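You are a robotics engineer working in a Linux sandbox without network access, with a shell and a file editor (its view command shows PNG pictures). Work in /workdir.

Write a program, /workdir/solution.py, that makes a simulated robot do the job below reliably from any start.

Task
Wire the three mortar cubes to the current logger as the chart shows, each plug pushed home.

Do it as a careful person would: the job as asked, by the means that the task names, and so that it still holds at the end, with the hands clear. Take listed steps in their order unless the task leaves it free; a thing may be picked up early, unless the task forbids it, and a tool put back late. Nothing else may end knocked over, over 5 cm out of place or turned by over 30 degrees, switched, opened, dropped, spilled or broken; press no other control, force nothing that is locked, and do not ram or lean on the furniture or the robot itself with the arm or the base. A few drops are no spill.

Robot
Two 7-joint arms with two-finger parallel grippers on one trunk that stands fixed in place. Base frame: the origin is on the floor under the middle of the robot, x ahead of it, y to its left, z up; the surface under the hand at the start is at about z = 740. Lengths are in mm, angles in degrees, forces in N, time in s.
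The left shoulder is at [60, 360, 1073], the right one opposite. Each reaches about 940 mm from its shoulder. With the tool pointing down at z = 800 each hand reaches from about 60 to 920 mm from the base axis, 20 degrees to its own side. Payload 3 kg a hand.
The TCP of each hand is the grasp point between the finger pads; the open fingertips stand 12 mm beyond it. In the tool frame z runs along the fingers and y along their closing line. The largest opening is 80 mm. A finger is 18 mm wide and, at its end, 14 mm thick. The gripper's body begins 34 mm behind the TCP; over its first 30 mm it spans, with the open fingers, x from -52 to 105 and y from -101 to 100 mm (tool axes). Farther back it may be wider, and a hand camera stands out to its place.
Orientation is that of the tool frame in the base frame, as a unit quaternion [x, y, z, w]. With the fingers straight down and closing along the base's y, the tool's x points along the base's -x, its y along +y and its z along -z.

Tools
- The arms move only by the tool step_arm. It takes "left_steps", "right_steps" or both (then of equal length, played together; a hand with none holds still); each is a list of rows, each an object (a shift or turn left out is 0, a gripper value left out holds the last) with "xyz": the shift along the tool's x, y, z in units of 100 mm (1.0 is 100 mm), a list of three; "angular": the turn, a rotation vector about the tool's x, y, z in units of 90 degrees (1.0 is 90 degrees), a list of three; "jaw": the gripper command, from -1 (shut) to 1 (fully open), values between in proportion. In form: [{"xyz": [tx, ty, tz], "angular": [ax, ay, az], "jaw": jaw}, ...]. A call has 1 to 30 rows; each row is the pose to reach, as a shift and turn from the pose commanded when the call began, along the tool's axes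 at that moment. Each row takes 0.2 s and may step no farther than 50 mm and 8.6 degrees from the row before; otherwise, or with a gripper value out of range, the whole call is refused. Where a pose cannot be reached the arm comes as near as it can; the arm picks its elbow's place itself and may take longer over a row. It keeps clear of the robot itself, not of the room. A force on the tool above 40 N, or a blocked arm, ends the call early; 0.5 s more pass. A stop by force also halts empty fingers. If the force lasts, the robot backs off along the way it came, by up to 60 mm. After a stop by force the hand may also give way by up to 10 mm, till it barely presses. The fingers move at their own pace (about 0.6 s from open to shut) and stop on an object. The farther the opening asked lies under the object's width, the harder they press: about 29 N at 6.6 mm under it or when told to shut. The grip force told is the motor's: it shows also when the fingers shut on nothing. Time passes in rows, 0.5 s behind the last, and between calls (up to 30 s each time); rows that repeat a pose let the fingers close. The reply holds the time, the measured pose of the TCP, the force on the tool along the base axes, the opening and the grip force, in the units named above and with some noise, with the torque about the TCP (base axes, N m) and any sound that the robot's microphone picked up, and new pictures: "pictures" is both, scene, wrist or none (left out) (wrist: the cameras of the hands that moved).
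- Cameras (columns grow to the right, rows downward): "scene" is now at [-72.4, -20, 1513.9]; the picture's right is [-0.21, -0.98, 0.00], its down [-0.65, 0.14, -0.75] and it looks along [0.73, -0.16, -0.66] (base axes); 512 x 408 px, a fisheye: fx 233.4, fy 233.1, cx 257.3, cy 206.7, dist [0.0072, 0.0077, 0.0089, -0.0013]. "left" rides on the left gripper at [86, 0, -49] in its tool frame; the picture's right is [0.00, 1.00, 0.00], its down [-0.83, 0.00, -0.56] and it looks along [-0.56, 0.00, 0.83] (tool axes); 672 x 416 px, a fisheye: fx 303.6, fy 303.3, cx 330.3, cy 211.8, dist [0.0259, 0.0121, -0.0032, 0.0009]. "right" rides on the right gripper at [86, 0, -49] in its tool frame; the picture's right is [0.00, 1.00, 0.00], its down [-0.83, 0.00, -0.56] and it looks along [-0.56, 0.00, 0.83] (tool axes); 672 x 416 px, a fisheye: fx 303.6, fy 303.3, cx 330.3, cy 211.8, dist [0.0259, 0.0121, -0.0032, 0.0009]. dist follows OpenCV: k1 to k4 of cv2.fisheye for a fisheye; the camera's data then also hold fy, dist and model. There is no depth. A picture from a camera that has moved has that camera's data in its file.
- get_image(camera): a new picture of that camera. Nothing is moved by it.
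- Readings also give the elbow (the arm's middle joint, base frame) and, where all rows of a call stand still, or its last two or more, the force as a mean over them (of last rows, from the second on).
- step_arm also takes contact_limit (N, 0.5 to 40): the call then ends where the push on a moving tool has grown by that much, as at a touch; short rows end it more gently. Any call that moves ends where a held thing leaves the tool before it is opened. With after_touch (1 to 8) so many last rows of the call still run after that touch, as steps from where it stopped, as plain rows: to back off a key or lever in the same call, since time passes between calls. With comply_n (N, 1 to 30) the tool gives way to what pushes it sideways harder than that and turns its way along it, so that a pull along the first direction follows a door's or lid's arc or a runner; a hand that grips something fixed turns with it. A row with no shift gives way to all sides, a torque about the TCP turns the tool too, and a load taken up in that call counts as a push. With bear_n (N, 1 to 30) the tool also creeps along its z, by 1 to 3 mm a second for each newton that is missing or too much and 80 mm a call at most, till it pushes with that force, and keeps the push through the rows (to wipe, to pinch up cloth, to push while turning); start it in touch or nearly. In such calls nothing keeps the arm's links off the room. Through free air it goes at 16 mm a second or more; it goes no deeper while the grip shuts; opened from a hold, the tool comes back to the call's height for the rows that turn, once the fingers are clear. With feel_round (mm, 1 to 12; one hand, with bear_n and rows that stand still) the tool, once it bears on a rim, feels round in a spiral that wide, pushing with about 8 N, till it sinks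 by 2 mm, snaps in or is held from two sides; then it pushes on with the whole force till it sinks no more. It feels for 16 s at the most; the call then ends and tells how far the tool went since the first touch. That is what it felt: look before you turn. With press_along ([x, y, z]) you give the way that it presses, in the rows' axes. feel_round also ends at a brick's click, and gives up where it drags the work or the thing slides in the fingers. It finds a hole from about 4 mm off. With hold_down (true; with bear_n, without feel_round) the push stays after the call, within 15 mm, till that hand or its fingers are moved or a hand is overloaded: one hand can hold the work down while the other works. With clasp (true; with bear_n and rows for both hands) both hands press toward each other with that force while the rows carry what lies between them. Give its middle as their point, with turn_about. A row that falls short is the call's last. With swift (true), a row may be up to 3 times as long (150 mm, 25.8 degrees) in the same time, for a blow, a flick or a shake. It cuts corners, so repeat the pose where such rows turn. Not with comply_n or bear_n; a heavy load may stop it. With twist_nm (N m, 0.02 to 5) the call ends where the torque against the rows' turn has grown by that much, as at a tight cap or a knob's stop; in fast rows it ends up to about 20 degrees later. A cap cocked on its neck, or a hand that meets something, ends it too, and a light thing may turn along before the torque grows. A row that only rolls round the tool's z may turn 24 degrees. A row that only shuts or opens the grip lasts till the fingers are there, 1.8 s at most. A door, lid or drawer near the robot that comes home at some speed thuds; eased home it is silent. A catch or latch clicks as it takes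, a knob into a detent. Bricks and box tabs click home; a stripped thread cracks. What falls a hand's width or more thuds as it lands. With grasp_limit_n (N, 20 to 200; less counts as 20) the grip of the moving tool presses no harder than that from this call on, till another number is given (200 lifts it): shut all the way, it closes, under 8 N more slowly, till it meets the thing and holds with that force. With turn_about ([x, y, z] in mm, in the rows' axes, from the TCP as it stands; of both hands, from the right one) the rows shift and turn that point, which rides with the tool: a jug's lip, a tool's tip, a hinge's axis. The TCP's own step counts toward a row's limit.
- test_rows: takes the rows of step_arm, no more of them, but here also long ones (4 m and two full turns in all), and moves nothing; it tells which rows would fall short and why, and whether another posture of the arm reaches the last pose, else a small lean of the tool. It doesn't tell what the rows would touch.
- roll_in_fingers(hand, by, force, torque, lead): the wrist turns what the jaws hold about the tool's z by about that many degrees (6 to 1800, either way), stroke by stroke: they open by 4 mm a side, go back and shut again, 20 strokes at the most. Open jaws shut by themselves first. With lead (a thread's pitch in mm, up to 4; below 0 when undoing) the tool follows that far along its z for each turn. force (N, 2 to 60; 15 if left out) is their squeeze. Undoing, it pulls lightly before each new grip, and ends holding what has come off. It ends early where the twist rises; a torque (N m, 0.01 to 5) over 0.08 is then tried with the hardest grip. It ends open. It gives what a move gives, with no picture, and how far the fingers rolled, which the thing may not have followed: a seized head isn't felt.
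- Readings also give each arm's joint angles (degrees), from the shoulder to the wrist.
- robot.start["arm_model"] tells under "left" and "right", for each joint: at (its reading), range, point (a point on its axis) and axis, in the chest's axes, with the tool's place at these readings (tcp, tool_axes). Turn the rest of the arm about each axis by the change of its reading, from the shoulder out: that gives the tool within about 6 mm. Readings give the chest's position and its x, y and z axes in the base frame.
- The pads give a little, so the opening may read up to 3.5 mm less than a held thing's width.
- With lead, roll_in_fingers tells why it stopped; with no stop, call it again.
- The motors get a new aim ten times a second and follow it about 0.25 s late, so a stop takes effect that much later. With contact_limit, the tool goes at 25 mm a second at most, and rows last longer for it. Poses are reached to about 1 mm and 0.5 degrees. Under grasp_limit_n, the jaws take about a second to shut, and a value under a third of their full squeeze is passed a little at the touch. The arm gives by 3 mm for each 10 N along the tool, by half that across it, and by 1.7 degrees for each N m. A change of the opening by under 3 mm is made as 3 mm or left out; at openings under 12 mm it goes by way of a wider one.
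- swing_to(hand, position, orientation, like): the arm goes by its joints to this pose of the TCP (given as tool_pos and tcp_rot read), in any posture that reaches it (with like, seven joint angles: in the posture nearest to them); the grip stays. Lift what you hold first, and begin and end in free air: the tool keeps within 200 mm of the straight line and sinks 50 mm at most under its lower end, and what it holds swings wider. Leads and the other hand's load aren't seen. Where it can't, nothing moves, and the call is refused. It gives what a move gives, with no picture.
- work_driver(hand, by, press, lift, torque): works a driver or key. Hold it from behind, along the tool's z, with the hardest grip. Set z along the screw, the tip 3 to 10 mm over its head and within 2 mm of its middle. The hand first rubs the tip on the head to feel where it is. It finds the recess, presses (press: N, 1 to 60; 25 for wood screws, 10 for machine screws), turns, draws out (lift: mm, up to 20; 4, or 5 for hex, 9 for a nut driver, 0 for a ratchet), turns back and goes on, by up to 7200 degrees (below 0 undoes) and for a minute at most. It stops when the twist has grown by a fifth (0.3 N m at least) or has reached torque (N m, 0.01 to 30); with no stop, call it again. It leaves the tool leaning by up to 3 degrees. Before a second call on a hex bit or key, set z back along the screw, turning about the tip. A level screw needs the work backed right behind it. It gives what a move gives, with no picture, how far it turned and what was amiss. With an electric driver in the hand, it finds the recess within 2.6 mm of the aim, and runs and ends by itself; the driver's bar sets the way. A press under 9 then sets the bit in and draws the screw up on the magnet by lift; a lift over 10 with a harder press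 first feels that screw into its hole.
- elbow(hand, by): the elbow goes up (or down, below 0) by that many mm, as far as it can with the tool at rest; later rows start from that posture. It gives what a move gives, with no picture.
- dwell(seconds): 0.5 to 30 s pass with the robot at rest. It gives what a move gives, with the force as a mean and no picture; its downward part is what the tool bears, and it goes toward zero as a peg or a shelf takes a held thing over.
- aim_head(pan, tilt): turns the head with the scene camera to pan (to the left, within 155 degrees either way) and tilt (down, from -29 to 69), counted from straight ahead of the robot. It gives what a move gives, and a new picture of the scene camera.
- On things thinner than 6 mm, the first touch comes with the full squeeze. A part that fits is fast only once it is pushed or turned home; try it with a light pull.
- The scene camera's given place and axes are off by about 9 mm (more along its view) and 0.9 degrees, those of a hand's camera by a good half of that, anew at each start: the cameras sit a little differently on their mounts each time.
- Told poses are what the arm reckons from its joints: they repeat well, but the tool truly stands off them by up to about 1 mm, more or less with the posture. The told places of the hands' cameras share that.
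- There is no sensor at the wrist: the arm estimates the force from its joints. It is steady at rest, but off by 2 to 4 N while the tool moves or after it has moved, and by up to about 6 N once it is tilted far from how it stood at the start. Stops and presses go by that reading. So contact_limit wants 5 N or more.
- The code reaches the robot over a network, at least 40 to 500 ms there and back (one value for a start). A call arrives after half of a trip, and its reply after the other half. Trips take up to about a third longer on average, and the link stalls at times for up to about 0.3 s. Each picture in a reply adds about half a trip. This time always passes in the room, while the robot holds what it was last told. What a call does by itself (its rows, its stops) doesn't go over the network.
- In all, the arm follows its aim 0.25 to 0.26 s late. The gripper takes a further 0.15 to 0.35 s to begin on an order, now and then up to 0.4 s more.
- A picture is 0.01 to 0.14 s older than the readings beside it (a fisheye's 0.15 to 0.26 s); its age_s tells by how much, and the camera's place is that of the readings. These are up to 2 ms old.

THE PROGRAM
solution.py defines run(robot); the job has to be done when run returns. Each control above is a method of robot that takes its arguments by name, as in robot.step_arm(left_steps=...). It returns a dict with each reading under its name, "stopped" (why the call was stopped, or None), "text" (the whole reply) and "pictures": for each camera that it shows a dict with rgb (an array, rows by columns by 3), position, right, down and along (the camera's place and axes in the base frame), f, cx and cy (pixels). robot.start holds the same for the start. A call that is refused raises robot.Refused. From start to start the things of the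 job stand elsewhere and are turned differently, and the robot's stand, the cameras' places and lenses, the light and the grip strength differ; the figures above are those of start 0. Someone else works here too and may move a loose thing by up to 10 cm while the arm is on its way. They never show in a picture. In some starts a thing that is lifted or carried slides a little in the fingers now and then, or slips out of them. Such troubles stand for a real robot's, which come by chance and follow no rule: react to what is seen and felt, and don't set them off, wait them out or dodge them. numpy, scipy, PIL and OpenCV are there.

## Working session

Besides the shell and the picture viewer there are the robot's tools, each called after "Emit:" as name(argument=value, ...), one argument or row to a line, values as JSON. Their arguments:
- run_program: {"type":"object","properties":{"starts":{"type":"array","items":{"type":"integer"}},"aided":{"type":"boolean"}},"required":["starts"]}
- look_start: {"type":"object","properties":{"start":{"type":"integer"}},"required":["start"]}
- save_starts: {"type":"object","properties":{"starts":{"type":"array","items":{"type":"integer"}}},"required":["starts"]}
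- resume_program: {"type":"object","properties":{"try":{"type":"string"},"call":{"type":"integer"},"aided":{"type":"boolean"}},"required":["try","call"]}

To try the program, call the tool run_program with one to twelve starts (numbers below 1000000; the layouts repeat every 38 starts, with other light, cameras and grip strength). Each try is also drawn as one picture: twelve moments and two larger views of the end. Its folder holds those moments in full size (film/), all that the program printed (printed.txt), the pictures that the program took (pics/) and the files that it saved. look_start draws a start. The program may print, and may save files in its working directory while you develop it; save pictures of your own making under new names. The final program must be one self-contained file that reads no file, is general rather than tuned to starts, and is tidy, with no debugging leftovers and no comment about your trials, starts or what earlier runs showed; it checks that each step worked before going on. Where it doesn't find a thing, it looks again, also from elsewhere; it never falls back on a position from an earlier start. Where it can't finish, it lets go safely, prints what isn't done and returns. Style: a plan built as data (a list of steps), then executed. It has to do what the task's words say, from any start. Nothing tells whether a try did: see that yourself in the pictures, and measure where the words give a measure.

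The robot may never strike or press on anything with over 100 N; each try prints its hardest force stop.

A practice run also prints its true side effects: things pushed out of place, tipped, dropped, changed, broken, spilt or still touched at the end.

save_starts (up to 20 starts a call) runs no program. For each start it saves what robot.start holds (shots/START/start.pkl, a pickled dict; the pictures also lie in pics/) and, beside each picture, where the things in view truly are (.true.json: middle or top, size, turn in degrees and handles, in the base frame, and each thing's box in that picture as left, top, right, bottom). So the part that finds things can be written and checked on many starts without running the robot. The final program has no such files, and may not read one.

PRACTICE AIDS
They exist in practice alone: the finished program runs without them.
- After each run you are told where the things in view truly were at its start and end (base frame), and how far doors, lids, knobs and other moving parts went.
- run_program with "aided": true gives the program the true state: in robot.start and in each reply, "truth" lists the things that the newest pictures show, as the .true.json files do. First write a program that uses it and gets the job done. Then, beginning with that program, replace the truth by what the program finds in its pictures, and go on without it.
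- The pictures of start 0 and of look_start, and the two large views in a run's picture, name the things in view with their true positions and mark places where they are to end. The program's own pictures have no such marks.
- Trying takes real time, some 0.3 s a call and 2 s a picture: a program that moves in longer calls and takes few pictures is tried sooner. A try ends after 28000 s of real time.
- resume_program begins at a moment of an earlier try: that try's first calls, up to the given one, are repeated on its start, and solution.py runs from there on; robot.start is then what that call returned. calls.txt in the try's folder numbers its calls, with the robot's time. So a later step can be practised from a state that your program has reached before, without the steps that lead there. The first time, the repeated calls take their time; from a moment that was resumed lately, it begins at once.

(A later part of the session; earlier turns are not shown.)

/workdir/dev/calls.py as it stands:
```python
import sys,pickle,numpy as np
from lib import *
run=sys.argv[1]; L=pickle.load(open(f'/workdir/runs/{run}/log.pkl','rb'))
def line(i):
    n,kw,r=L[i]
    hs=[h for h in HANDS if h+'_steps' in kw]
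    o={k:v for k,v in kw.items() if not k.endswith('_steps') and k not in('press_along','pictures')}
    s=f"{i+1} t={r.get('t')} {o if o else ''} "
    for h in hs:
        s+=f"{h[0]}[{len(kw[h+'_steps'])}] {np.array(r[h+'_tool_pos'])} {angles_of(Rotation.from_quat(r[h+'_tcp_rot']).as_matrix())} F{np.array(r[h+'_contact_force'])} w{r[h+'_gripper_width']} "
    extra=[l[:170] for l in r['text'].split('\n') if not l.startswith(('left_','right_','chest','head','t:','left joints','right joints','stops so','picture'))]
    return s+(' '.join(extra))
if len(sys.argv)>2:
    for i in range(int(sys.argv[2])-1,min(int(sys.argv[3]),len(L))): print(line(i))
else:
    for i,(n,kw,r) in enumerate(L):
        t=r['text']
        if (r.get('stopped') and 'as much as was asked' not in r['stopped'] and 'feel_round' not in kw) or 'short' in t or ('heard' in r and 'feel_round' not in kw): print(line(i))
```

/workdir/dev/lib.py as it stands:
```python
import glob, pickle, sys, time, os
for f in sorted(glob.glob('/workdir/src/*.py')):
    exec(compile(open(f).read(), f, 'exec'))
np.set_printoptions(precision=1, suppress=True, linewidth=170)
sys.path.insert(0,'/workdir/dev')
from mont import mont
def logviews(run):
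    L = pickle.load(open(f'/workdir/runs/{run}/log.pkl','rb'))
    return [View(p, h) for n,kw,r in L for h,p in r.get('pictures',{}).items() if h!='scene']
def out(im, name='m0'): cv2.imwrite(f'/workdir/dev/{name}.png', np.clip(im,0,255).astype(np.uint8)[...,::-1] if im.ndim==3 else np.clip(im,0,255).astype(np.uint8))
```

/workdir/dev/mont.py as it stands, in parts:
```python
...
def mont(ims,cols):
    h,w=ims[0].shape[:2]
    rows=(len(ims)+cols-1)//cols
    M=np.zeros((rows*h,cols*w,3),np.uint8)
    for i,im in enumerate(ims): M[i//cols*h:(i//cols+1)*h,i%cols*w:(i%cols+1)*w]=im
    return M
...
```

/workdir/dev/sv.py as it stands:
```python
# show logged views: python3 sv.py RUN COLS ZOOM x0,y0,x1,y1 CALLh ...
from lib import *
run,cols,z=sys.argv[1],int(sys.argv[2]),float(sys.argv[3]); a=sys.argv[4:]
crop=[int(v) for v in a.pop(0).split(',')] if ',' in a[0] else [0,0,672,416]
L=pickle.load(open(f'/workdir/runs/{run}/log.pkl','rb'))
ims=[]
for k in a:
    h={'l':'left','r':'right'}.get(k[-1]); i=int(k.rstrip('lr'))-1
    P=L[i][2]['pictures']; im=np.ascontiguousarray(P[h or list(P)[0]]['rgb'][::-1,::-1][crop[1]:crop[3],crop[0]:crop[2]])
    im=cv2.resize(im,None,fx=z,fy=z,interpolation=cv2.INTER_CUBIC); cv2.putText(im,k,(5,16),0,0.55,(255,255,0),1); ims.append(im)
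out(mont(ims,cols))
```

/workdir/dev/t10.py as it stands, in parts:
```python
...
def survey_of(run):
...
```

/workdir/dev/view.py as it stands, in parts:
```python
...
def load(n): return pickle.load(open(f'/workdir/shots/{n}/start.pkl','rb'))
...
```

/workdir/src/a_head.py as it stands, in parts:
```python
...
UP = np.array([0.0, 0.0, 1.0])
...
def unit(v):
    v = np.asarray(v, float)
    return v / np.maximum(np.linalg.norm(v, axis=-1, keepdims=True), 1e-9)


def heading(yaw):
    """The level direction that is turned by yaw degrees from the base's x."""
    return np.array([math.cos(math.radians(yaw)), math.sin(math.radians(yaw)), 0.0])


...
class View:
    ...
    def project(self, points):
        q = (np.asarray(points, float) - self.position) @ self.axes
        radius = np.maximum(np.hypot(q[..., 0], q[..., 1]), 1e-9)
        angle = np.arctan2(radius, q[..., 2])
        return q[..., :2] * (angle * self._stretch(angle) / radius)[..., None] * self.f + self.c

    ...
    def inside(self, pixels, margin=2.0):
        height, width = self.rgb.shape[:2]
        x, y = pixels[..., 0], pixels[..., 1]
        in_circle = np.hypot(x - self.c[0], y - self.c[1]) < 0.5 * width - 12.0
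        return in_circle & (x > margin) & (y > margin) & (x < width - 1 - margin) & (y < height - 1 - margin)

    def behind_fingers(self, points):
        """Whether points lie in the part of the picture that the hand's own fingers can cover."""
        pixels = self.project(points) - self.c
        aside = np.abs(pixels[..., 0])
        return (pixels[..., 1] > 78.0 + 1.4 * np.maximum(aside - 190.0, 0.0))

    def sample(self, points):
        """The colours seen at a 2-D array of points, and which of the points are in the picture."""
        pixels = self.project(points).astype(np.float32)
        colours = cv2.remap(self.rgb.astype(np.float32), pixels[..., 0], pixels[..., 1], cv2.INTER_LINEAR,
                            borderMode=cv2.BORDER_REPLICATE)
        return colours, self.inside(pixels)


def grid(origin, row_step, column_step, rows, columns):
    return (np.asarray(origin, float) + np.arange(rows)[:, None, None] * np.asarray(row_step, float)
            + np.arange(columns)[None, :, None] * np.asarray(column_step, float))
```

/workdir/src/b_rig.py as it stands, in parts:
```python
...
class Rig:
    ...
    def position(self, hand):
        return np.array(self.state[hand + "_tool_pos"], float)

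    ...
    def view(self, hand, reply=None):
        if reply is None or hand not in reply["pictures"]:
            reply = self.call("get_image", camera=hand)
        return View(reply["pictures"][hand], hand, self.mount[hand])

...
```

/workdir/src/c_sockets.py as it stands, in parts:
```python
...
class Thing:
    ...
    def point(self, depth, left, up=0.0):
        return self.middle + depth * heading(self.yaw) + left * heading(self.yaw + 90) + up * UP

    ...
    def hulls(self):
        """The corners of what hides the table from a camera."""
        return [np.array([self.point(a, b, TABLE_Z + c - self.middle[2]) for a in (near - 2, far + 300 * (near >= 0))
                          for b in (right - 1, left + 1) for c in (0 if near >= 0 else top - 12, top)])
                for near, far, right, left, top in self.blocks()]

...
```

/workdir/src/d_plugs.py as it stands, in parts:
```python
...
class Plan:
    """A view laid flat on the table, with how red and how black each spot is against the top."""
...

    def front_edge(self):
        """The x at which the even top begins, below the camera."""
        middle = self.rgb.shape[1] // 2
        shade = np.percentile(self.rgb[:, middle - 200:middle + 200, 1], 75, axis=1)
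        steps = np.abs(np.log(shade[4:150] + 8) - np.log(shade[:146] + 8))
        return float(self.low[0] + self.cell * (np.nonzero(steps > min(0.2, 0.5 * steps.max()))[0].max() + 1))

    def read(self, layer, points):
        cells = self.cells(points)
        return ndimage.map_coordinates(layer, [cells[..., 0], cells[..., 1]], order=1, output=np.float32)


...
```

```bash
cd /workdir/dev; cat t17.py | head -30; cat > t21.py <<'E'
from t10 import *
ims=[]
for run in ['013_start11','013_start7','013_start19','013_start4']:
    L,V,T=survey_of(run)
    x,y,_=T[0].middle
    k=[i+1 for i,(n,kw,r) in enumerate(L) if len(r.get('pictures',{}))==2 and i>8][0]
    for h in 'lr':
        v=V(k,h); plan=Plan(v,(x-390,v.position[1]-330),(x+40,v.position[1]+330),[h for t in T for h in t.hulls()])
        print(run,h,round(x),round(x-plan.front_edge()))
        ims.append(cv2.resize(plan.rgb[::-1,::-1],None,fx=0.6,fy=0.6,interpolation=cv2.INTER_AREA).astype(np.uint8))
out(mont(ims,4))
E
python3 t21.py
```

```text
from t10 import *
def note(*a): pass
class R: pass
for s in (0,1,2,5,7,10):
    run=f'010_start{s}'; L,V,T=survey_of(run); mount,A=pickle.load(open(f'/workdir/runs/{run}/audit.pkl','rb'))
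    import pickle
    st=pickle.load(open(f'/workdir/shots/{s}/start.pkl','rb')); r=R(); r.start=st
    job=Job(r); job.things=T; job.logger=T[0]; job.cubes=T[1:]
    for c,n in zip(job.cubes,'ABC'): c.name=n
    job.links=[(job.cubes[0],1),(job.cubes[1],2),(job.cubes[2],0)]
    x=T[0].middle[0]
    plans=[job.flatten(v,(x-390,v.position[1]-330),(x+40,v.position[1]+330)) for v in (V(A[0]['call'],h) for h in 'lr')]
    job.edge=max(p.front_edge() for p in plans)
    E=A[0]['ends']; job.leads=[(E[i],E[i+1]) for i in range(0,12,2)]
    t0=time.process_time(); M=best_moves(job)
    print(s,[p.front_edge()-A[0]['things'][0]['middle'][0] for p in plans],round(time.process_time()-t0,1),[hangs(job,l) for l in job.leads])
    print('  ',' '.join(f"{e['colour'][0]}({e['place'][0]-x:.0f},{e['place'][1]-T[0].middle[1]:.0f})>{t.name[-1] if not t.is_logger else 'L'}{i}{''.join('!'+o.name[-1] for o in job.in_the_way(t,i))}" for e,t,i in M))
013_start11 l 711 244
013_start11 r 711 330
013_start7 l 788 308
013_start7 r 788 308
013_start19 l 689 311
013_start19 r 689 311
013_start4 l 761 328
013_start4 r 761 330
```

View /workdir/dev/m0.png

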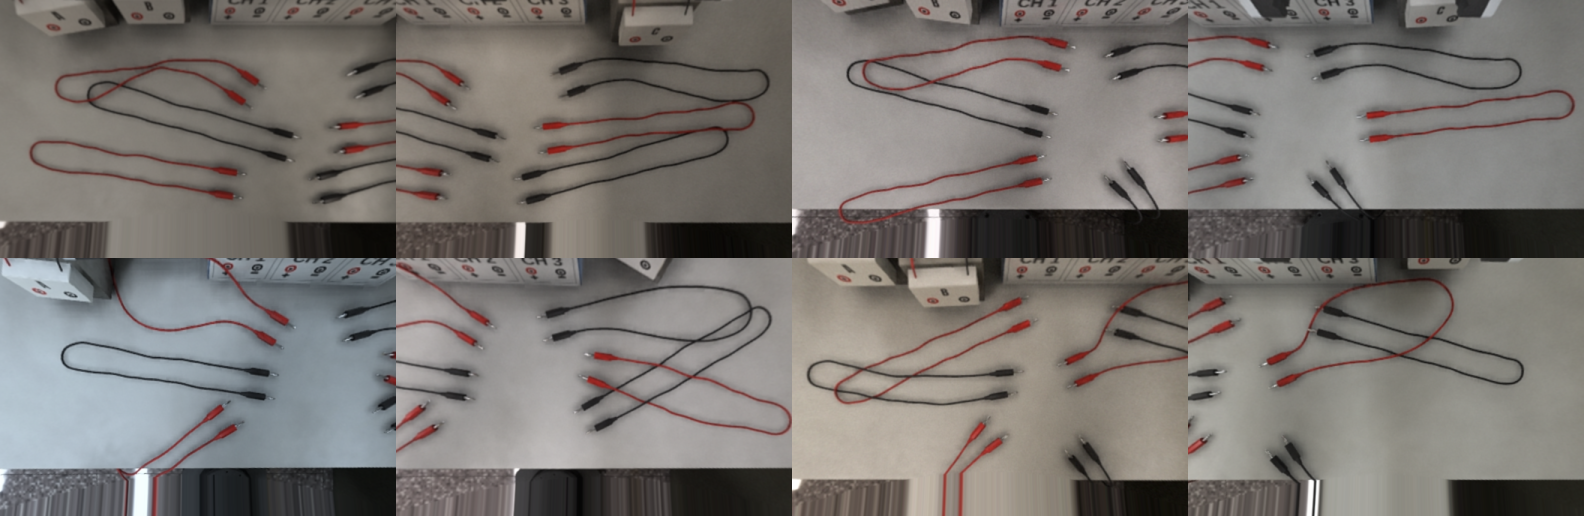

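```bash
cd /workdir; python3 - <<'E'
import re
p='src/d_plugs.py'; s=open(p).read()
a=s.index('    def front_edge'); b=s.index('    def read(')
s=s[:a]+'''    def front_edge(self):
        """The x at which the top begins: the strongest step in shade that runs straight across the plan."""
        shade = ndimage.uniform_filter1d(np.log(self.rgb[:170, :, 1] + 8), 11, axis=0)
        steps = np.where(self.seen[:-12][:158], shade[12:] - shade[:-12], 0.0)
        return float(self.low[0] + self.cell * (np.argmax(np.abs(steps.mean(1))) + 6))

'''+s[b:]
open(p,'w').write(s)
E
cd dev; cat > t21.py <<'E'
from t10 import *
ims=[]
for run in ['013_start11','013_start7','013_start19','013_start4','013_start0','013_start5','010_start1','010_start2','010_start10']:
    L,V,T=survey_of(run)
    x,y,_=T[0].middle
    k=[i+1 for i,(n,kw,r) in enumerate(L) if len(r.get('pictures',{}))==2 and i>8][0]
    e=[]
    for h in 'lr':
        v=V(k,h); plan=Plan(v,(x-390,v.position[1]-330),(x+40,v.position[1]+330),[h for t in T for h in t.hulls()])
        e.append(round(x-plan.front_edge()))
    print(run,round(x),e,[round(t.middle[0]-x) for t in T])
    k=[i+1 for i,(n,kw,r) in enumerate(L) if len(r.get('pictures',{}))==1][0]
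    v=V(k); ims.append(np.ascontiguousarray(v.rgb[::-1,::-1][60:330,130:550]))
out(mont(ims,3))
E
python3 t21.py
```

```text
013_start11 711 [331, 331] [0, -31, -20, -52]
013_start7 788 [310, 309] [0, 7, -13, -22]
013_start19 689 [311, 312] [0, -45, 20, 4]
013_start4 761 [331, 330] [0, -23, -55, -1]
013_start0 691 [312, 311] [0, -29, 6, -17]
013_start5 689 [311, 311] [0, -42, 21, -15]
010_start1 691 [311, 314] [0, 3, 13, 12]
010_start2 731 [303, 303] [0, -29, 10, -23]
010_start10 629 [300, 299] [0, -12, 13, 22]
```

View /workdir/dev/m0.png

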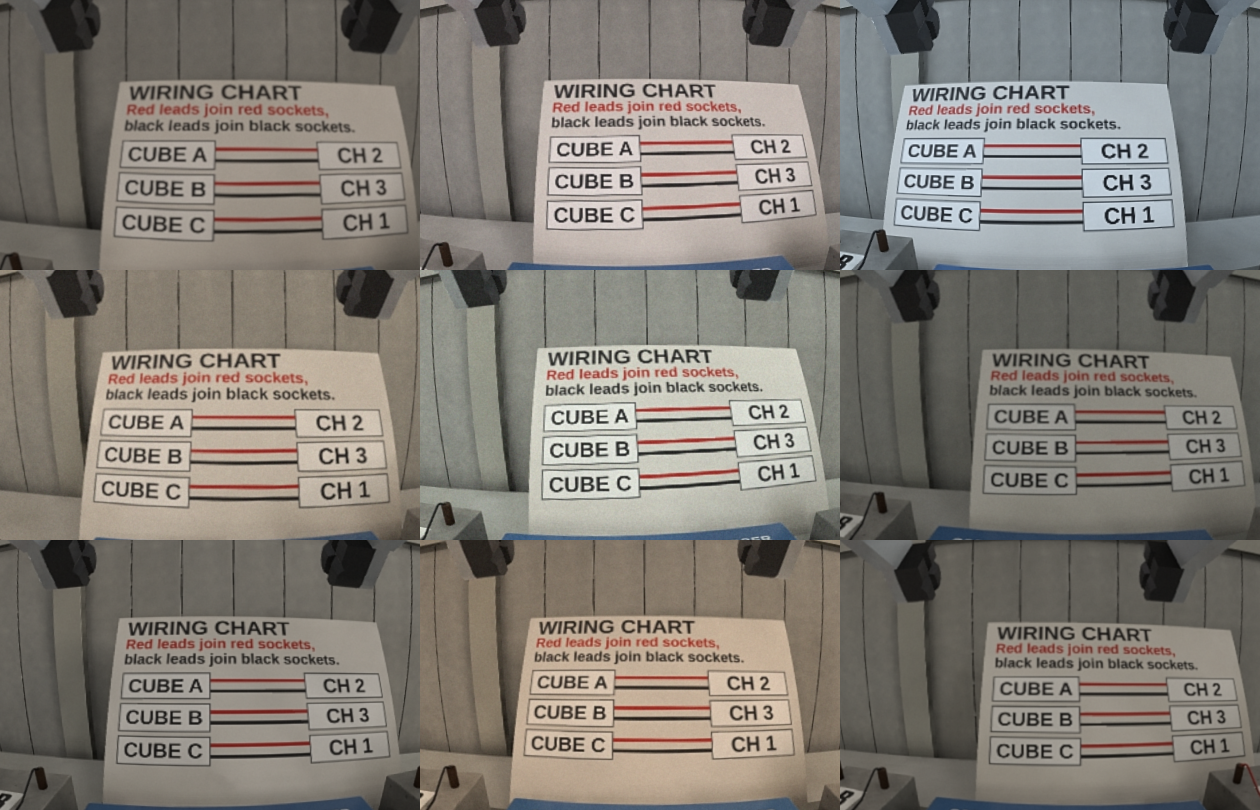

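```bash
cd /workdir; cat > src/e_chart.py <<'E'


# ---------------------------------------------------------------- reading

PRINT_CELL = 0.5                # of a flattened picture of print
LETTERS, DIGITS = "ABC", "123"


def flat_print(view, middle, yaw, width, height):
    """How dark and how red the print is on an upright sheet, against the paper about it."""
    right, down = -PRINT_CELL * heading(yaw + 90), -PRINT_CELL * UP
    rows, columns = int(height / PRINT_CELL), int(width / PRINT_CELL)
    rgb, seen = view.sample(grid(middle - rows / 2 * down - columns / 2 * right, down, right, rows, columns))
    rgb = cv2.GaussianBlur(rgb, (0, 0), 0.8)
    shade = rgb / np.maximum(cv2.blur(cv2.morphologyEx(rgb, cv2.MORPH_CLOSE, np.ones((21, 21), np.uint8)), (9, 9)), 1.0)
    return (1 - shade[..., 1]) * seen, (shade[..., 0] - shade[..., 1]) * seen


def outline(ink):
    """A character's shape, whatever its size and weight."""
    shape = cv2.GaussianBlur(cv2.resize(ink.astype(np.float32), (12, 16), interpolation=cv2.INTER_AREA), (0, 0), 0.9)
    return unit((shape - shape.mean()).ravel())


@functools.cache
def specimen(character):
    canvas = cv2.putText(np.zeros((120, 120), np.uint8), character, (15, 100), cv2.FONT_HERSHEY_SIMPLEX, 3.5, 255, 13)
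    return outline(canvas[ndimage.find_objects((canvas > 0).astype(int))[0]])


def last_character(ink):
    """The shape of the rightmost character in a line of print, or None."""
    blots = ndimage.label(ink > max(0.6 * np.percentile(ink, 98), 0.15))[0]
    boxes = [(rows, columns) for rows, columns in ndimage.find_objects(blots)
             if 7 < (rows.stop - rows.start) * PRINT_CELL < 24 and 0 < rows.start and rows.stop < ink.shape[0]
             and 0.25 < (columns.stop - columns.start) / (rows.stop - rows.start) < 1.7]
    return outline(ink[max(boxes, key=lambda box: box[1].start)]) if boxes else None


def spell(sightings, characters):
    """Which of the characters each of as many places shows, from the shapes seen there; None if that is in doubt."""
    sightings = [[shape for shape in shapes if shape is not None] for shapes in sightings]
    if not all(sightings):
        return None
    fits = [{c: np.mean([shape @ specimen(c) for shape in shapes]) for c in characters} for shapes in sightings]
    scores = sorted((sum(fit[c] for fit, c in zip(fits, order)), order) for order in itertools.permutations(characters))
    note("  spelt", scores[-1], round(scores[-1][0] - scores[-2][0], 2))
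    return scores[-1][1] if scores[-1][0] > max(1.2, scores[-2][0] + 0.25) else None


def names_above(views, thing, left, width):
    """The shapes seen last in the line of print above a pair of sockets, in the views that face it best."""
    middle = thing.point(0.0, left, 21.0)
    facing_it = [view for view in views if view.inside(view.project(middle), 40.0) and not view.behind_fingers(middle)]
    facing_it.sort(key=lambda view: -unit(middle - view.position) @ heading(thing.yaw) / np.linalg.norm(middle - view.position))
    return [last_character(flat_print(view, middle, thing.yaw, width, 26.0)[0]) for view in facing_it[:3]]


def chart_links(view, middle):
    """The channel that the chart joins to each cube, by the names at the ends of its red lines; None if unreadable."""
    ink, red = flat_print(view, middle, 0.0, 520.0, 260.0)
    blots = ndimage.label(red > 0.17)[0]
    rows = []
    for number, (_, columns) in enumerate(ndimage.find_objects(blots), 1):
        y, x = np.nonzero(blots[:, columns] == number)
        length = columns.stop - columns.start
        if length * PRINT_CELL > 45 and len(x) / length * PRINT_CELL < 5.5:
            slope, height = np.polyfit(x, y, 1)
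            windows = [(height + slope * (start + 0.5 * span) * length, columns.start + start * length, span * length)
                       for start, span in ((-0.45, 0.44), (1.3, 0.45))]
            rows.append([last_character(ink[max(int(y - 0.1 * length), 0):int(y + 0.19 * length), max(int(x), 0):int(x + span)])
                         for y, x, span in windows])
    rows = [row for row in rows if all(shape is not None for shape in row)]
    if len(rows) == len(LETTERS):
        letters, digits = (spell([[row[side]] for row in rows], names) for side, names in enumerate((LETTERS, DIGITS)))
        if letters and digits:
            return dict(zip(letters, digits))
    return None
E
cd dev; cat > t22.py <<'E'
from t10 import *
def note(*a): print(*a[1:],end=' | ')
import builtins; builtins.note=note
ims=[]
for run in sys.argv[1:]:
    L,V,T=survey_of(run)
    k=[i+1 for i,(n,kw,r) in enumerate(L) if len(r.get('pictures',{}))==1][0]
    views=[V(i,h) for i in range(1,k) if len(L[i-1][2].get('pictures',{}))==2 for h in 'lr']
    print(run,end=' ')
    c=T[0].middle
    print(chart_links(V(k),np.array([c[0]+200,c[1],880.])),end=' ')
    spell([names_above(views,t,0,50) for t in T[1:]],LETTERS)
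    spell([names_above(views,T[0],o,80) for o in T[0].offsets.reshape(3,2).mean(1)],DIGITS)
    print()
    ink,red=flat_print(V(k),np.array([c[0]+200,c[1],880.]),0,520,260)
    im=cv2.resize(np.dstack([ink+red,ink,ink])*300,None,fx=0.4,fy=0.4,interpolation=cv2.INTER_AREA)
    f=[]
    for t,o,w in [(t,0,50) for t in T[1:]]+[(T[0],o,80) for o in T[0].offsets.reshape(3,2).mean(1)]:
        m=t.point(0,o,21); vs=[v for v in views if v.inside(v.project(m),40.) and not v.behind_fingers(m)]
        vs.sort(key=lambda view: -unit(m - view.position) @ heading(t.yaw) / np.linalg.norm(m - view.position))
        f.append(flat_print(vs[0],m,t.yaw,w,26)[0])
    f=cv2.resize(np.hstack(f),(416,40))*300
    ims.append(np.clip(np.vstack([im,np.dstack([f]*3)]),0,255).astype(np.uint8))
out(mont(ims,3))
E
python3 t22.py 013_start11 013_start7 013_start19 013_start4 013_start0 013_start5 010_start1 010_start2 010_start10 | sed 's/np.float[0-9]*//g'
```

```text
013_start11 None ((1.738653538072573), ('A', 'B', 'C')) 0.64 | ((1.6127740229672063), ('1', '2', '3')) 0.03 | 
013_start7 ((2.7571839381687724), ('A', 'B', 'C')) 0.94 | ((1.087168576634473), ('2', '3', '1')) 0.19 | None ((1.7580235654745389), ('A', 'B', 'C')) 0.68 | ((1.6133919996670056), ('3', '2', '1')) 0.1 | 
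013_start19 ((2.5167910255031973), ('A', 'B', 'C')) 0.89 | ((1.307826618939642), ('2', '3', '1')) 0.16 | None ((1.5571170993280403), ('3', '2', '1')) 0.04 | 
013_start4 None ((1.7989884216749576), ('A', 'B', 'C')) 0.67 | ((1.5656686718114246), ('3', '2', '1')) 0.07 | 
013_start0 ((2.784274204601611), ('A', 'B', 'C')) 0.79 | ((1.0061972729643436), ('2', '3', '1')) 0.13 | None ((1.4183160415440494), ('A', 'B', 'C')) 0.61 | ((1.6088352130938672), ('3', '2', '1')) 0.15 | 
013_start5 None ((1.774764049636433), ('A', 'B', 'C')) 0.6 | ((1.5480740043012444), ('1', '2', '3')) 0.0 | 
010_start1 None ((1.3640438090194482), ('A', 'B', 'C')) 0.61 | ((1.481014827541789), ('3', '2', '1')) 0.09 | 
010_start2 ((2.652486941709017), ('A', 'B', 'C')) 0.8 | ((1.1936132544084999), ('2', '3', '1')) 0.12 | None ((1.5344114249923213), ('A', 'B', 'C')) 0.6 | ((1.6136097205463849), ('3', '2', '1')) 0.06 | 
010_start10 None ((1.9258606970668855), ('A', 'B', 'C')) 0.67 | ((1.5769352259969955), ('1', '2', '3')) 0.01 | 
```

View /workdir/dev/m0.png

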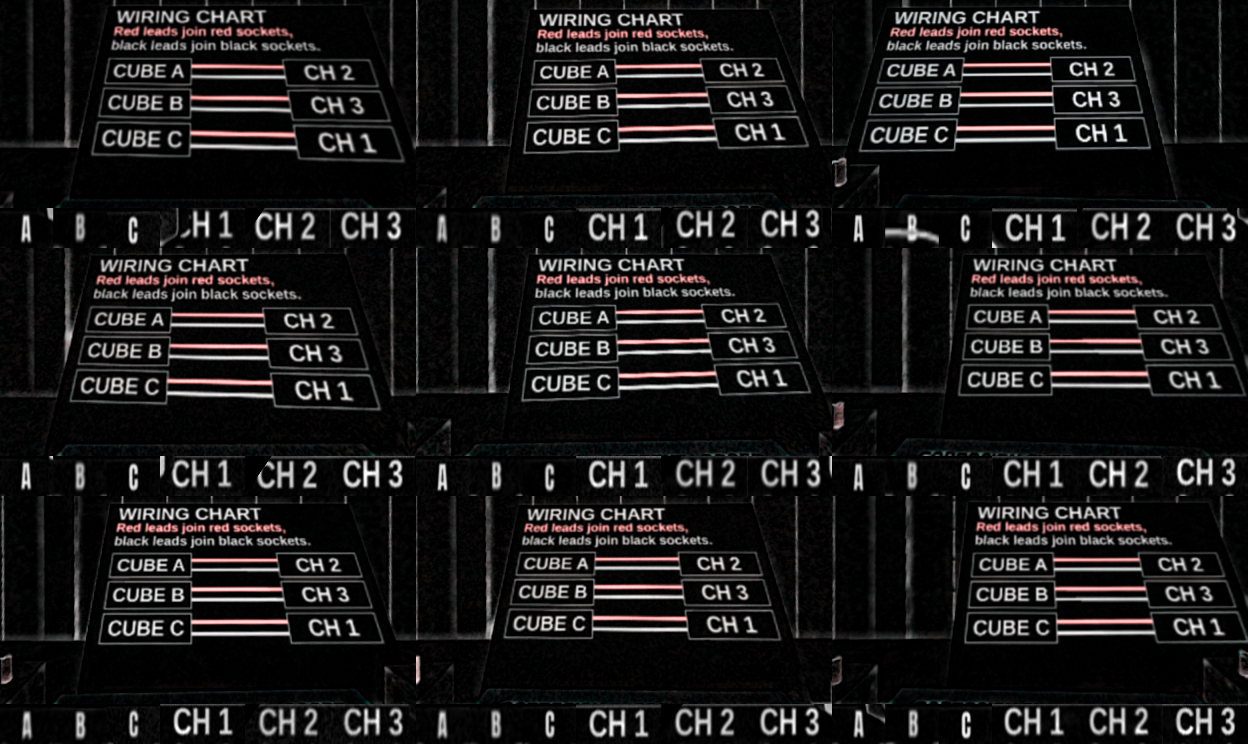

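```bash
cd /workdir; python3 - <<'E'
p='src/e_chart.py'; s=open(p).read()
s=s.replace('''LETTERS, DIGITS = "ABC", "123"
''','''LETTERS, DIGITS = "ABC", "123"
STROKES = {"A": [(8, 95), (45, 5), (55, 5), (92, 95), (80, 68), (20, 68)],
           "B": [(12, 48), (65, 48), (82, 28), (65, 7), (12, 7), (12, 93), (68, 93), (88, 72), (65, 48)],
           "C": [(88, 27), (72, 8), (35, 8), (12, 32), (12, 68), (35, 92), (72, 92), (88, 72)],
           "1": [(12, 24), (50, 6), (54, 6), (54, 93), (8, 93), (92, 93)],
           "2": [(14, 26), (30, 8), (65, 7), (86, 24), (78, 45), (16, 82), (12, 93), (90, 93)],
           "3": [(14, 24), (32, 7), (66, 7), (84, 26), (68, 45), (42, 48), (70, 52), (88, 72), (68, 92), (30, 92), (12, 75)]}
''')
s=s.replace('''def flat_print(view, middle, yaw, width, height):
    """How dark and how red the print is on an upright sheet, against the paper about it."""
    right, down = -PRINT_CELL * heading(yaw + 90), -PRINT_CELL * UP
''','''def flat_print(view, middle, yaw, width, height, lean=0.0):
    """How dark and how red the print is on a standing sheet, against the paper about it."""
    right, down = -PRINT_CELL * heading(yaw + 90), -PRINT_CELL * unit(UP + lean * heading(yaw))
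''')
a=s.index('    canvas = cv2.putText'); b=s.index('def last_character')
s=s[:a]+'''    return outline(cv2.polylines(np.zeros((100, 100), np.uint8), [np.array(STROKES[character], np.int32)], False, 255, 17))


'''+s[b:]
s=s.replace("flat_print(view, middle, 0.0, 520.0, 260.0)","flat_print(view, middle, 0.0, 560.0, 260.0, lean=0.55)")
s=s.replace("((-0.45, 0.44), (1.3, 0.45))","((-0.45, 0.44), (1.3, 0.5))")
open(p,'w').write(s)
E
cd dev; sed -i 's/,0,520,260)/,0,560,260,0.55)/; s/cv2.resize(np.hstack(f),(416,40))/cv2.resize(np.hstack(f),(448,40))/' t22.py; python3 t22.py 013_start11 013_start7 013_start19 013_start4 013_start0 013_start5 010_start1 010_start2 010_start10 | sed 's/np.float[0-9]*//g; s/\([0-9]\.[0-9][0-9]\)[0-9]*/\1/g'
```

```text
013_start11 ((2.58), ('A', 'B', 'C')) 0.89 | ((2.65), ('2', '3', '1')) 0.78 | {'A': '2', 'B': '3', 'C': '1'} ((2.08), ('A', 'B', 'C')) 0.92 | ((2.58), ('1', '2', '3')) 0.72 | 
013_start7 ((2.77), ('A', 'B', 'C')) 1.09 | ((2.64), ('2', '3', '1')) 0.74 | {'A': '2', 'B': '3', 'C': '1'} ((2.07), ('A', 'B', 'C')) 0.86 | ((2.69), ('1', '2', '3')) 0.76 | 
013_start19 ((2.81), ('A', 'B', 'C')) 1.09 | ((2.72), ('2', '3', '1')) 0.8 | {'A': '2', 'B': '3', 'C': '1'} ((2.67), ('1', '2', '3')) 0.8 | 
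013_start4 ((2.67), ('A', 'B', 'C')) 0.93 | ((2.62), ('2', '3', '1')) 0.74 | {'A': '2', 'B': '3', 'C': '1'} ((2.11), ('A', 'B', 'C')) 0.83 | ((2.63), ('1', '2', '3')) 0.74 | 
013_start0 ((2.75), ('A', 'B', 'C')) 0.9 | ((2.70), ('2', '3', '1')) 0.84 | {'A': '2', 'B': '3', 'C': '1'} ((1.82), ('A', 'B', 'C')) 0.81 | ((2.61), ('1', '2', '3')) 0.75 | 
013_start5 ((2.72), ('A', 'B', 'C')) 1.05 | ((2.64), ('2', '3', '1')) 0.73 | {'A': '2', 'B': '3', 'C': '1'} ((2.16), ('A', 'B', 'C')) 0.82 | ((2.65), ('1', '2', '3')) 0.79 | 
010_start1 ((2.81), ('A', 'B', 'C')) 1.0 | ((2.64), ('2', '3', '1')) 0.8 | {'A': '2', 'B': '3', 'C': '1'} ((1.70), ('A', 'B', 'C')) 0.82 | ((2.61), ('1', '2', '3')) 0.76 | 
010_start2 ((2.74), ('A', 'B', 'C')) 1.02 | ((2.70), ('2', '3', '1')) 0.83 | {'A': '2', 'B': '3', 'C': '1'} ((1.84), ('A', 'B', 'C')) 0.79 | ((2.61), ('1', '2', '3')) 0.73 | 
010_start10 ((2.79), ('A', 'B', 'C')) 1.0 | ((2.63), ('2', '3', '1')) 0.72 | {'A': '2', 'B': '3', 'C': '1'} ((2.24), ('A', 'B', 'C')) 0.81 | ((2.66), ('1', '2', '3')) 0.8 | 
```

View /workdir/dev/m0.png

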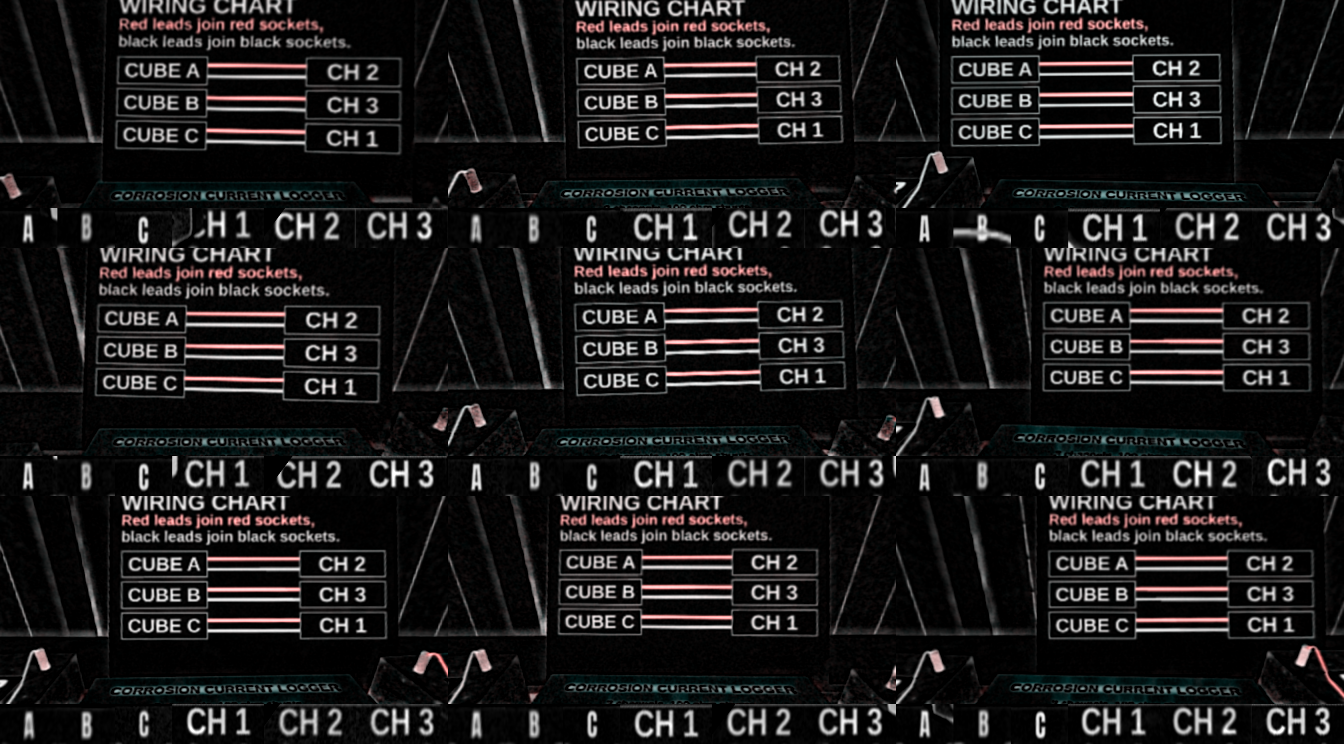

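```bash
cd /workdir; for s in 0 4 5 7 11 19; do echo "== $s"; grep -h "^plug\|feel\|shove\|glare" runs/013_start$s/notes.txt | sed 's/^plug.*->/>/; s/the force on the tool changed by as much as wa.*call/STOP/; s/ call [0-9]*//' | awk '/^>/{h=$0;next}{if(h){print h;h=""};print}' | cut -c1-170; done; python3 - <<'E'
import pickle,glob,collections
c=collections.Counter()
for f in glob.glob('/workdir/runs/01*/log.pkl'):
    for n,kw,r in pickle.load(open(f,'rb')):
        if r.get('heard'): c[str(r['heard'])]+=1
print(c)
E
```

```text
== 0
> the logger 4 t 107.8
 feel 4 12.0 [17.3  0.3  0.7] [-0.2 -0.2  0.4] snap [16.7, 0.9, 0.9] [-3.   0.9  0.7] 10.1 hand): it sank and bears again, or is held fro
 shove 25.0 width 1.2 1.2 went [13.5 -5.5 -1.3] of 30 snap False hand): the force on the tool changed by as muc
 glare 1.0 slid 14.1 home True
> cube B 0 t 259.1
 feel 4 12.0 [12.3  0.3  0.7] [-0.2 -0.2  0. ] None [6.8, -0.1, 0.2] [-2.7 -0.2 -2.1] 10.1 hand): it sank and bears again, or is held fro
 feel 4 12.0 [14.3  0.7  0.4] [ 0.1 -0.3  0.5] None [8.9, 0.2, 0.3] [-2.4  1.2  0.1] 10.1 hand): it sank and bears again, or is held fro
== 4
> cube A 0 t 32.5
 feel 4 12.0 [37.3  1.5  0.9] [-1.4 -2.3  0.2] None [36.6, 2.4, 1.1] [-1.5  0.   2.4] 10.1 hand): it sank and bears again, or is held fro
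 feel 4 12.0 [42.   1.7  1. ] [-1.  -1.9  0.5] None [41.7, 2.5, 1.9] [-16.6   2.3   5.2] 10.1 
> cube A 0 t 138.8
 feel 4 12.0 [44.5  7.7 -1.5] [ 2.7 -3.8 -0. ] None [42.4, 11.6, 2.0] [-10.1   0.3   2.1] 10.1 
 feel 4 12.0 [7.2 2.2 1.9] [-0.5 -0.4 -0.4] None [6.2, 3.3, 2.8] [-7.   0.8 -2.4] 10.3 
 shove 25.0 width 1.5 1.5 went [ 3.9  0.5 -1.2] of 25 snap False hand): the force on the tool changed by as muc
 shove 33.0 width 1.5 1.5 went [19.7 -0.2 -0.6] of 25 snap True 
 glare 0.34 slid 4.9 home True
> the logger 2 t 238.5
 feel 4 12.0 [14.7  0.   1. ] [ 0.2 -0.6  0.1] None [6.5, -0.2, 0.5] [-0.9  1.3  1. ] 10.1 hand): it sank and bears again, or is held fro
 glare 0.37 slid -3.4 home False
== 5
> the logger 2 t 58.0
 feel 4 12.0 [12.1 -0.5 -1.1] [ 0.  -2.7  0.3] None [6.6, -0.4, 1.0] [-1.  -2.8 -1.3] 9.8 hand): it sank and bears again, or is held fro
 glare 0.52 slid -5.9 home False
 shove 25.0 width 1.4 1.4 went [25.  -4.9 -1.6] of 165 snap True and): the force on the tool changed by as much
> cube A 0 t 187.5
 feel 4 12.0 [56.4  1.2 -1.6] [-2.9 -3.5  0.6] snap [43.1, 11.3, 0.8] [-9.6 -2.5  0.2] 9.8 
 glare 1.0 slid 38.2 home True
> cube B 1 t 281.2
 feel 4 12.0 [17.4 -1.1  0.5] [-0.2 -0.5 -0.9] None [14.7, -0.5, 1.3] [-2.1  0.   2.4] 10.1  hand): it sank and bears again, or is held fr
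== 7
> cube C 1 t 35.4
 feel 4 12.0 [53.1 -3.1 -0.7] [ 1.4  0.1 -0.6] None [42.0, -0.2, -1.0] [-7.6 -1.2  2.2] 10.2 
== 11
> cube A 0 t 75.6
 feel 4 12.0 [16.6  1.9  0.2] [-0.  -0.5 -0.5] snap [5.9, 3.1, 0.2] [-0.7  1.4  1.5] 10.5 hand): it sank and bears again, or is held fro
 shove 25.0 width 1.4 1.4 went [33.8  4.2 -0.9] of 95 snap False and): the force on the tool changed by as much
 glare 0.79 slid 33.3 home True
> the logger 2 t 203.7
 feel 4 12.0 [10.3 -0.3  0.1] [-0.1 -0.7  0.1] None [7.2, -0.1, 0.0] [-3.1  1.1  0.8] 10.2 hand): it sank and bears again, or is held fro
 shove 25.0 width 2.4 2.0 went [ 4.6 -1.  -0.4] of 165 snap True hand): the force on the tool changed by as muc
 glare 0.29 slid -2.5 home True
== 19
> cube A 0 t 30.8
 feel 4 12.0 [53.6  4.8 -4. ] [-1.5 -5.   0.2] None [50.6, 0.6, -0.6] [-8.6 -0.1  1. ] 10.2 
 feel 4 12.0 [14.3  1.7  0.4] [0.5 0.2 0. ] None [12.5, 0.0, 0.7] [ 0.   0.5 -1. ] 10.2 hand): it sank and bears again, or is held fro
 glare 1.87 slid -3.7 home False
> the logger 2 t 222.9
 feel 4 12.0 [13.9  0.3  2.8] [ 0.4 -0.2  0.2] None [13.8, -1.0, 4.1] [ 0.4  0.8 -2.1] 10.2  hand): it sank and bears again, or is held fr
 shove 25.0 width 1.2 0.9 went [21.5  1.  -1. ] of 165 snap True  hand): the force on the tool changed by as mu
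 glare 1.0 slid 18.1 home True
Counter({'snap': 71, 'thud': 2, 'thud, thud': 1})
```

```bash
cd /workdir; python3 - <<'E'
import pickle,glob,collections
for f in sorted(glob.glob('/workdir/runs/013*/log.pkl')):
    L=pickle.load(open(f,'rb')); o=[]
    for i,(n,kw,r) in enumerate(L):
        for h in('left','right'):
            rows=kw.get(h+'_steps')
            if rows and rows[-1].get('jaw')==-1 and r[h+'_gripper_width']<5 and r[h+'_tool_pos'][2]<830: o.append((i+1,round(r[h+'_tool_pos'][2]),r[h+'_gripper_width'],r[h+'_grip_force']))
    print(f.split('/')[3],o)
E
sed -n 1,60p runs/013_start0/notes.txt | cut -c1-150 | grep -v tug | head -50
```

```text
013_start0 [(19, 815, 0.0, 22.6), (35, 753, 2.3, 29.2), (65, 785, 1.2, 29.3), (80, 815, 0.0, 23.3), (98, 753, 2.0, 29.1), (139, 805, 2.0, 28.7)]
013_start11 [(20, 754, 2.4, 24.6), (50, 805, 1.4, 24.2), (67, 753, 2.4, 23.8), (98, 784, 2.4, 24.2), (112, 753, 2.7, 24.1)]
013_start19 [(38, 803, 0.0, 25.4), (46, 803, 0.0, 24.4), (55, 802, 0.0, 26.9), (64, 802, 0.0, 26.2), (73, 802, 0.0, 26.6), (82, 803, 0.0, 25.1), (91, 803, 0.0, 25.5), (100, 802, 0.0, 26.6), (139, 784, 1.2, 33.7), (155, 814, 0.0, 17.4)]
013_start4 [(82, 804, 1.5, 44.7), (108, 784, 0.0, 41.2), (116, 784, 0.0, 41.8), (125, 785, 0.0, 41.7), (134, 784, 0.0, 42.4), (143, 784, 0.0, 43.5)]
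013_start5 [(19, 815, 0.0, 22.8), (46, 785, 1.0, 30.3), (64, 785, 1.4, 30.4), (81, 815, 0.0, 19.8), (109, 805, 1.0, 30.1), (123, 815, 0.0, 21.9)]
013_start7 []
things [(([690.8, -76.7, 778.9]), 1.1), (([661.6, 268.4, 798.9]), 1.5), (([696.8, 152.2, 798.9]), -3.1), (([ 672.8, -298.6,  800. ]), 2.9)]
edge 379.8485179753583
plug red 2 [612.  19.] -104 seen True -> the logger 4 t 35.5 call 16
 inspect 0.99 off [1.6 0.5 0. ] -0.5
 choice rake left cost 0.86 trouble 0.06 tilt 20.0 yaw 0 along -18
 rake [639.3  31.1 745.5] 20.0 touch 3.8 way 52
plug red 2 [559.2  16.5] -106 seen True -> the logger 4 t 61.3 call 29
 inspect 0.98 off [ 0.  -0.9  0. ] -0.5
 choice cable left cost 1.62 trouble 0.31 tilt 4.0 yaw -99 along -70
 draw out 70 touch 0.7 width 2.3
 lay down (([475.3,  12.4, 745.5]), -99) 1.35
plug red 2 [459.3 -53.4] -118 seen True -> the logger 4 t 107.8 call 48
 inspect 0.99 off [-0.2 -0.6  0. ] 0.0
 choice plug left cost 0.18 trouble 0.0 tilt 10.0 yaw -118 along -4
 hover 0.99 [-1.2  0.   0. ] -0.5
 touch 0.7 rise 0.0 opening 22.0 width 10.1
 lined up {0, 1, 2, 4, 5} [ 0.4 -0.4 -0. ] 1.2 w 10.5 F [-1.8  0.8  0.1] side False
 feel 4 12.0 [17.3  0.3  0.7] [-0.2 -0.2  0.4] snap [16.7, 0.9, 0.9] [-3.   0.9  0.7] 10.1 hand): it sank and bears again, or is held fro call 61
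 shove 25.0 width 1.2 1.2 went [13.5 -5.5 -1.3] of 30 snap False hand): the force on the tool changed by as muc call 66
 glare 1.0 slid 14.1 home True
 refound the logger [699.8 -80.1 778.9] 4.8 moved [-2.4 -3.2  0. ] looks 1
plug red 3 [653.2   5.3] -104 seen True -> cube B 0 t 177.8 call 77
 inspect 0.98 off [ 0.5 -0.1  0. ] 0.0
 choice rake left cost 0.86 trouble 0.06 tilt 30.0 yaw 0 along -17
 rake [678.7  16.9 745.5] 30.0 touch 3.8 way 92
plug red 3 [557.5   0.3] -128 seen True -> cube B 0 t 207.9 call 92
 inspect 0.99 off [-0.1  0.5  0. ] -1.0
 choice cable left cost 1.34 trouble 0.0 tilt 4.0 yaw -128 along -30
 draw out 30 touch 0.7 width 2.0
 lay down (([483.5, -76.6, 745.5]), -129) 1.54
plug red 3 [463.1 -98.2] -136 seen True -> cube B 0 t 259.1 call 112
 inspect 0.98 off [0.2 0.2 0. ] 1.0
 choice plug left cost 0.2 trouble 0.0 tilt 10.0 yaw -134 along -4
 hover 0.98 [-1.8  0.3  0. ] -0.5
 touch 0.5 rise 0.0 opening 22.0 width 10.5
 lined up {0, 1} [ 0.8 -0.1  0. ] -3.0 w 10.1 F [-0.6  0.   0.6] side False
 feel 4 12.0 [12.3  0.3  0.7] [-0.2 -0.2  0. ] None [6.8, -0.1, 0.2] [-2.7 -0.2 -2.1] 10.1 hand): it sank and bears again, or is held fro call 128
 lined up {0, 1} [-6.2  0.6  0. ] -3.2 w 10.1 F [-0.1  2.3 -0.8] side False
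 feel 4 12.0 [14.3  0.7  0.4] [ 0.1 -0.3  0.5] None [8.9, 0.2, 0.3] [-2.4  1.2  0.1] 10.1 hand): it sank and bears again, or is held fro call 135
```

```bash
cd /workdir/dev; python3 sv.py 013_start4 3 2 236,0,436,200 107 109 115; cp m0.png m1.png; python3 calls.py 013_start4 103 110 | cut -c1-190; python3 sv.py 013_start19 3 2 236,0,436,200 37 39 138; python3 -c "
import cv2,numpy as np
cv2.imwrite('m0.png',np.vstack([cv2.imread('m1.png'),cv2.imread('m0.png')]))"
```

```text
103 t=273.4  l[3] [709.9  41.1 787.5] [ 0.2 10.2 -0. ] F[-1.3  1.   0.4] w10.1 
104 t=278.4 {'bear_n': 12.0, 'feel_round': 4} l[10] [735.7  41.2 788.4] [0.5 9.4 0.1] F[-0.9  1.3  1. ] w10.1 the left tool went since the first touch: [6.5, -0.2, 0.5] stopped in row 10 (le
105 t=280.2  l[4] [735.7  41.2 788.4] [0.5 9.4 0.1] F[-0.6  1.2  1.1] w22.1 
106 t=281.3  l[3] [715.   41.2 784.4] [0.5 9.4 0.1] F[0.6 1.  1.6] w22.1 
107 t=None {'camera': 'left'} taken
108 t=283.2  l[4] [714.9  41.1 784.3] [0.5 9.4 0.1] F[0.3 1.  1.6] w0.0 
109 t=285.0  l[4] [714.8  41.1 784.2] [0.5 9.4 0.1] F[0.5 1.  1.6] w22.1 
110 t=286.4  l[4] [714.3  41.  829.8] [0.5 9.4 0.1] F[-0.1  1.3  0.7] w22.1 Traceback (most recent call last):
  File "/workdir/dev/sv.py", line 9, in <module>
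    P=L[i][2]['pictures']; im=np.ascontiguousarray(P[h or list(P)[0]]['rgb'][::-1,::-1][crop[1]:crop[3],crop[0]:crop[2]])
                                                          ~~~~~~~^^^
IndexError: list index out of range
Traceback (most recent call last):
  File "/workdir/dev/sv.py", line 9, in <module>
    P=L[i][2]['pictures']; im=np.ascontiguousarray(P[h or list(P)[0]]['rgb'][::-1,::-1][crop[1]:crop[3],crop[0]:crop[2]])
                                                          ~~~~~~~^^^
IndexError: list index out of range
```

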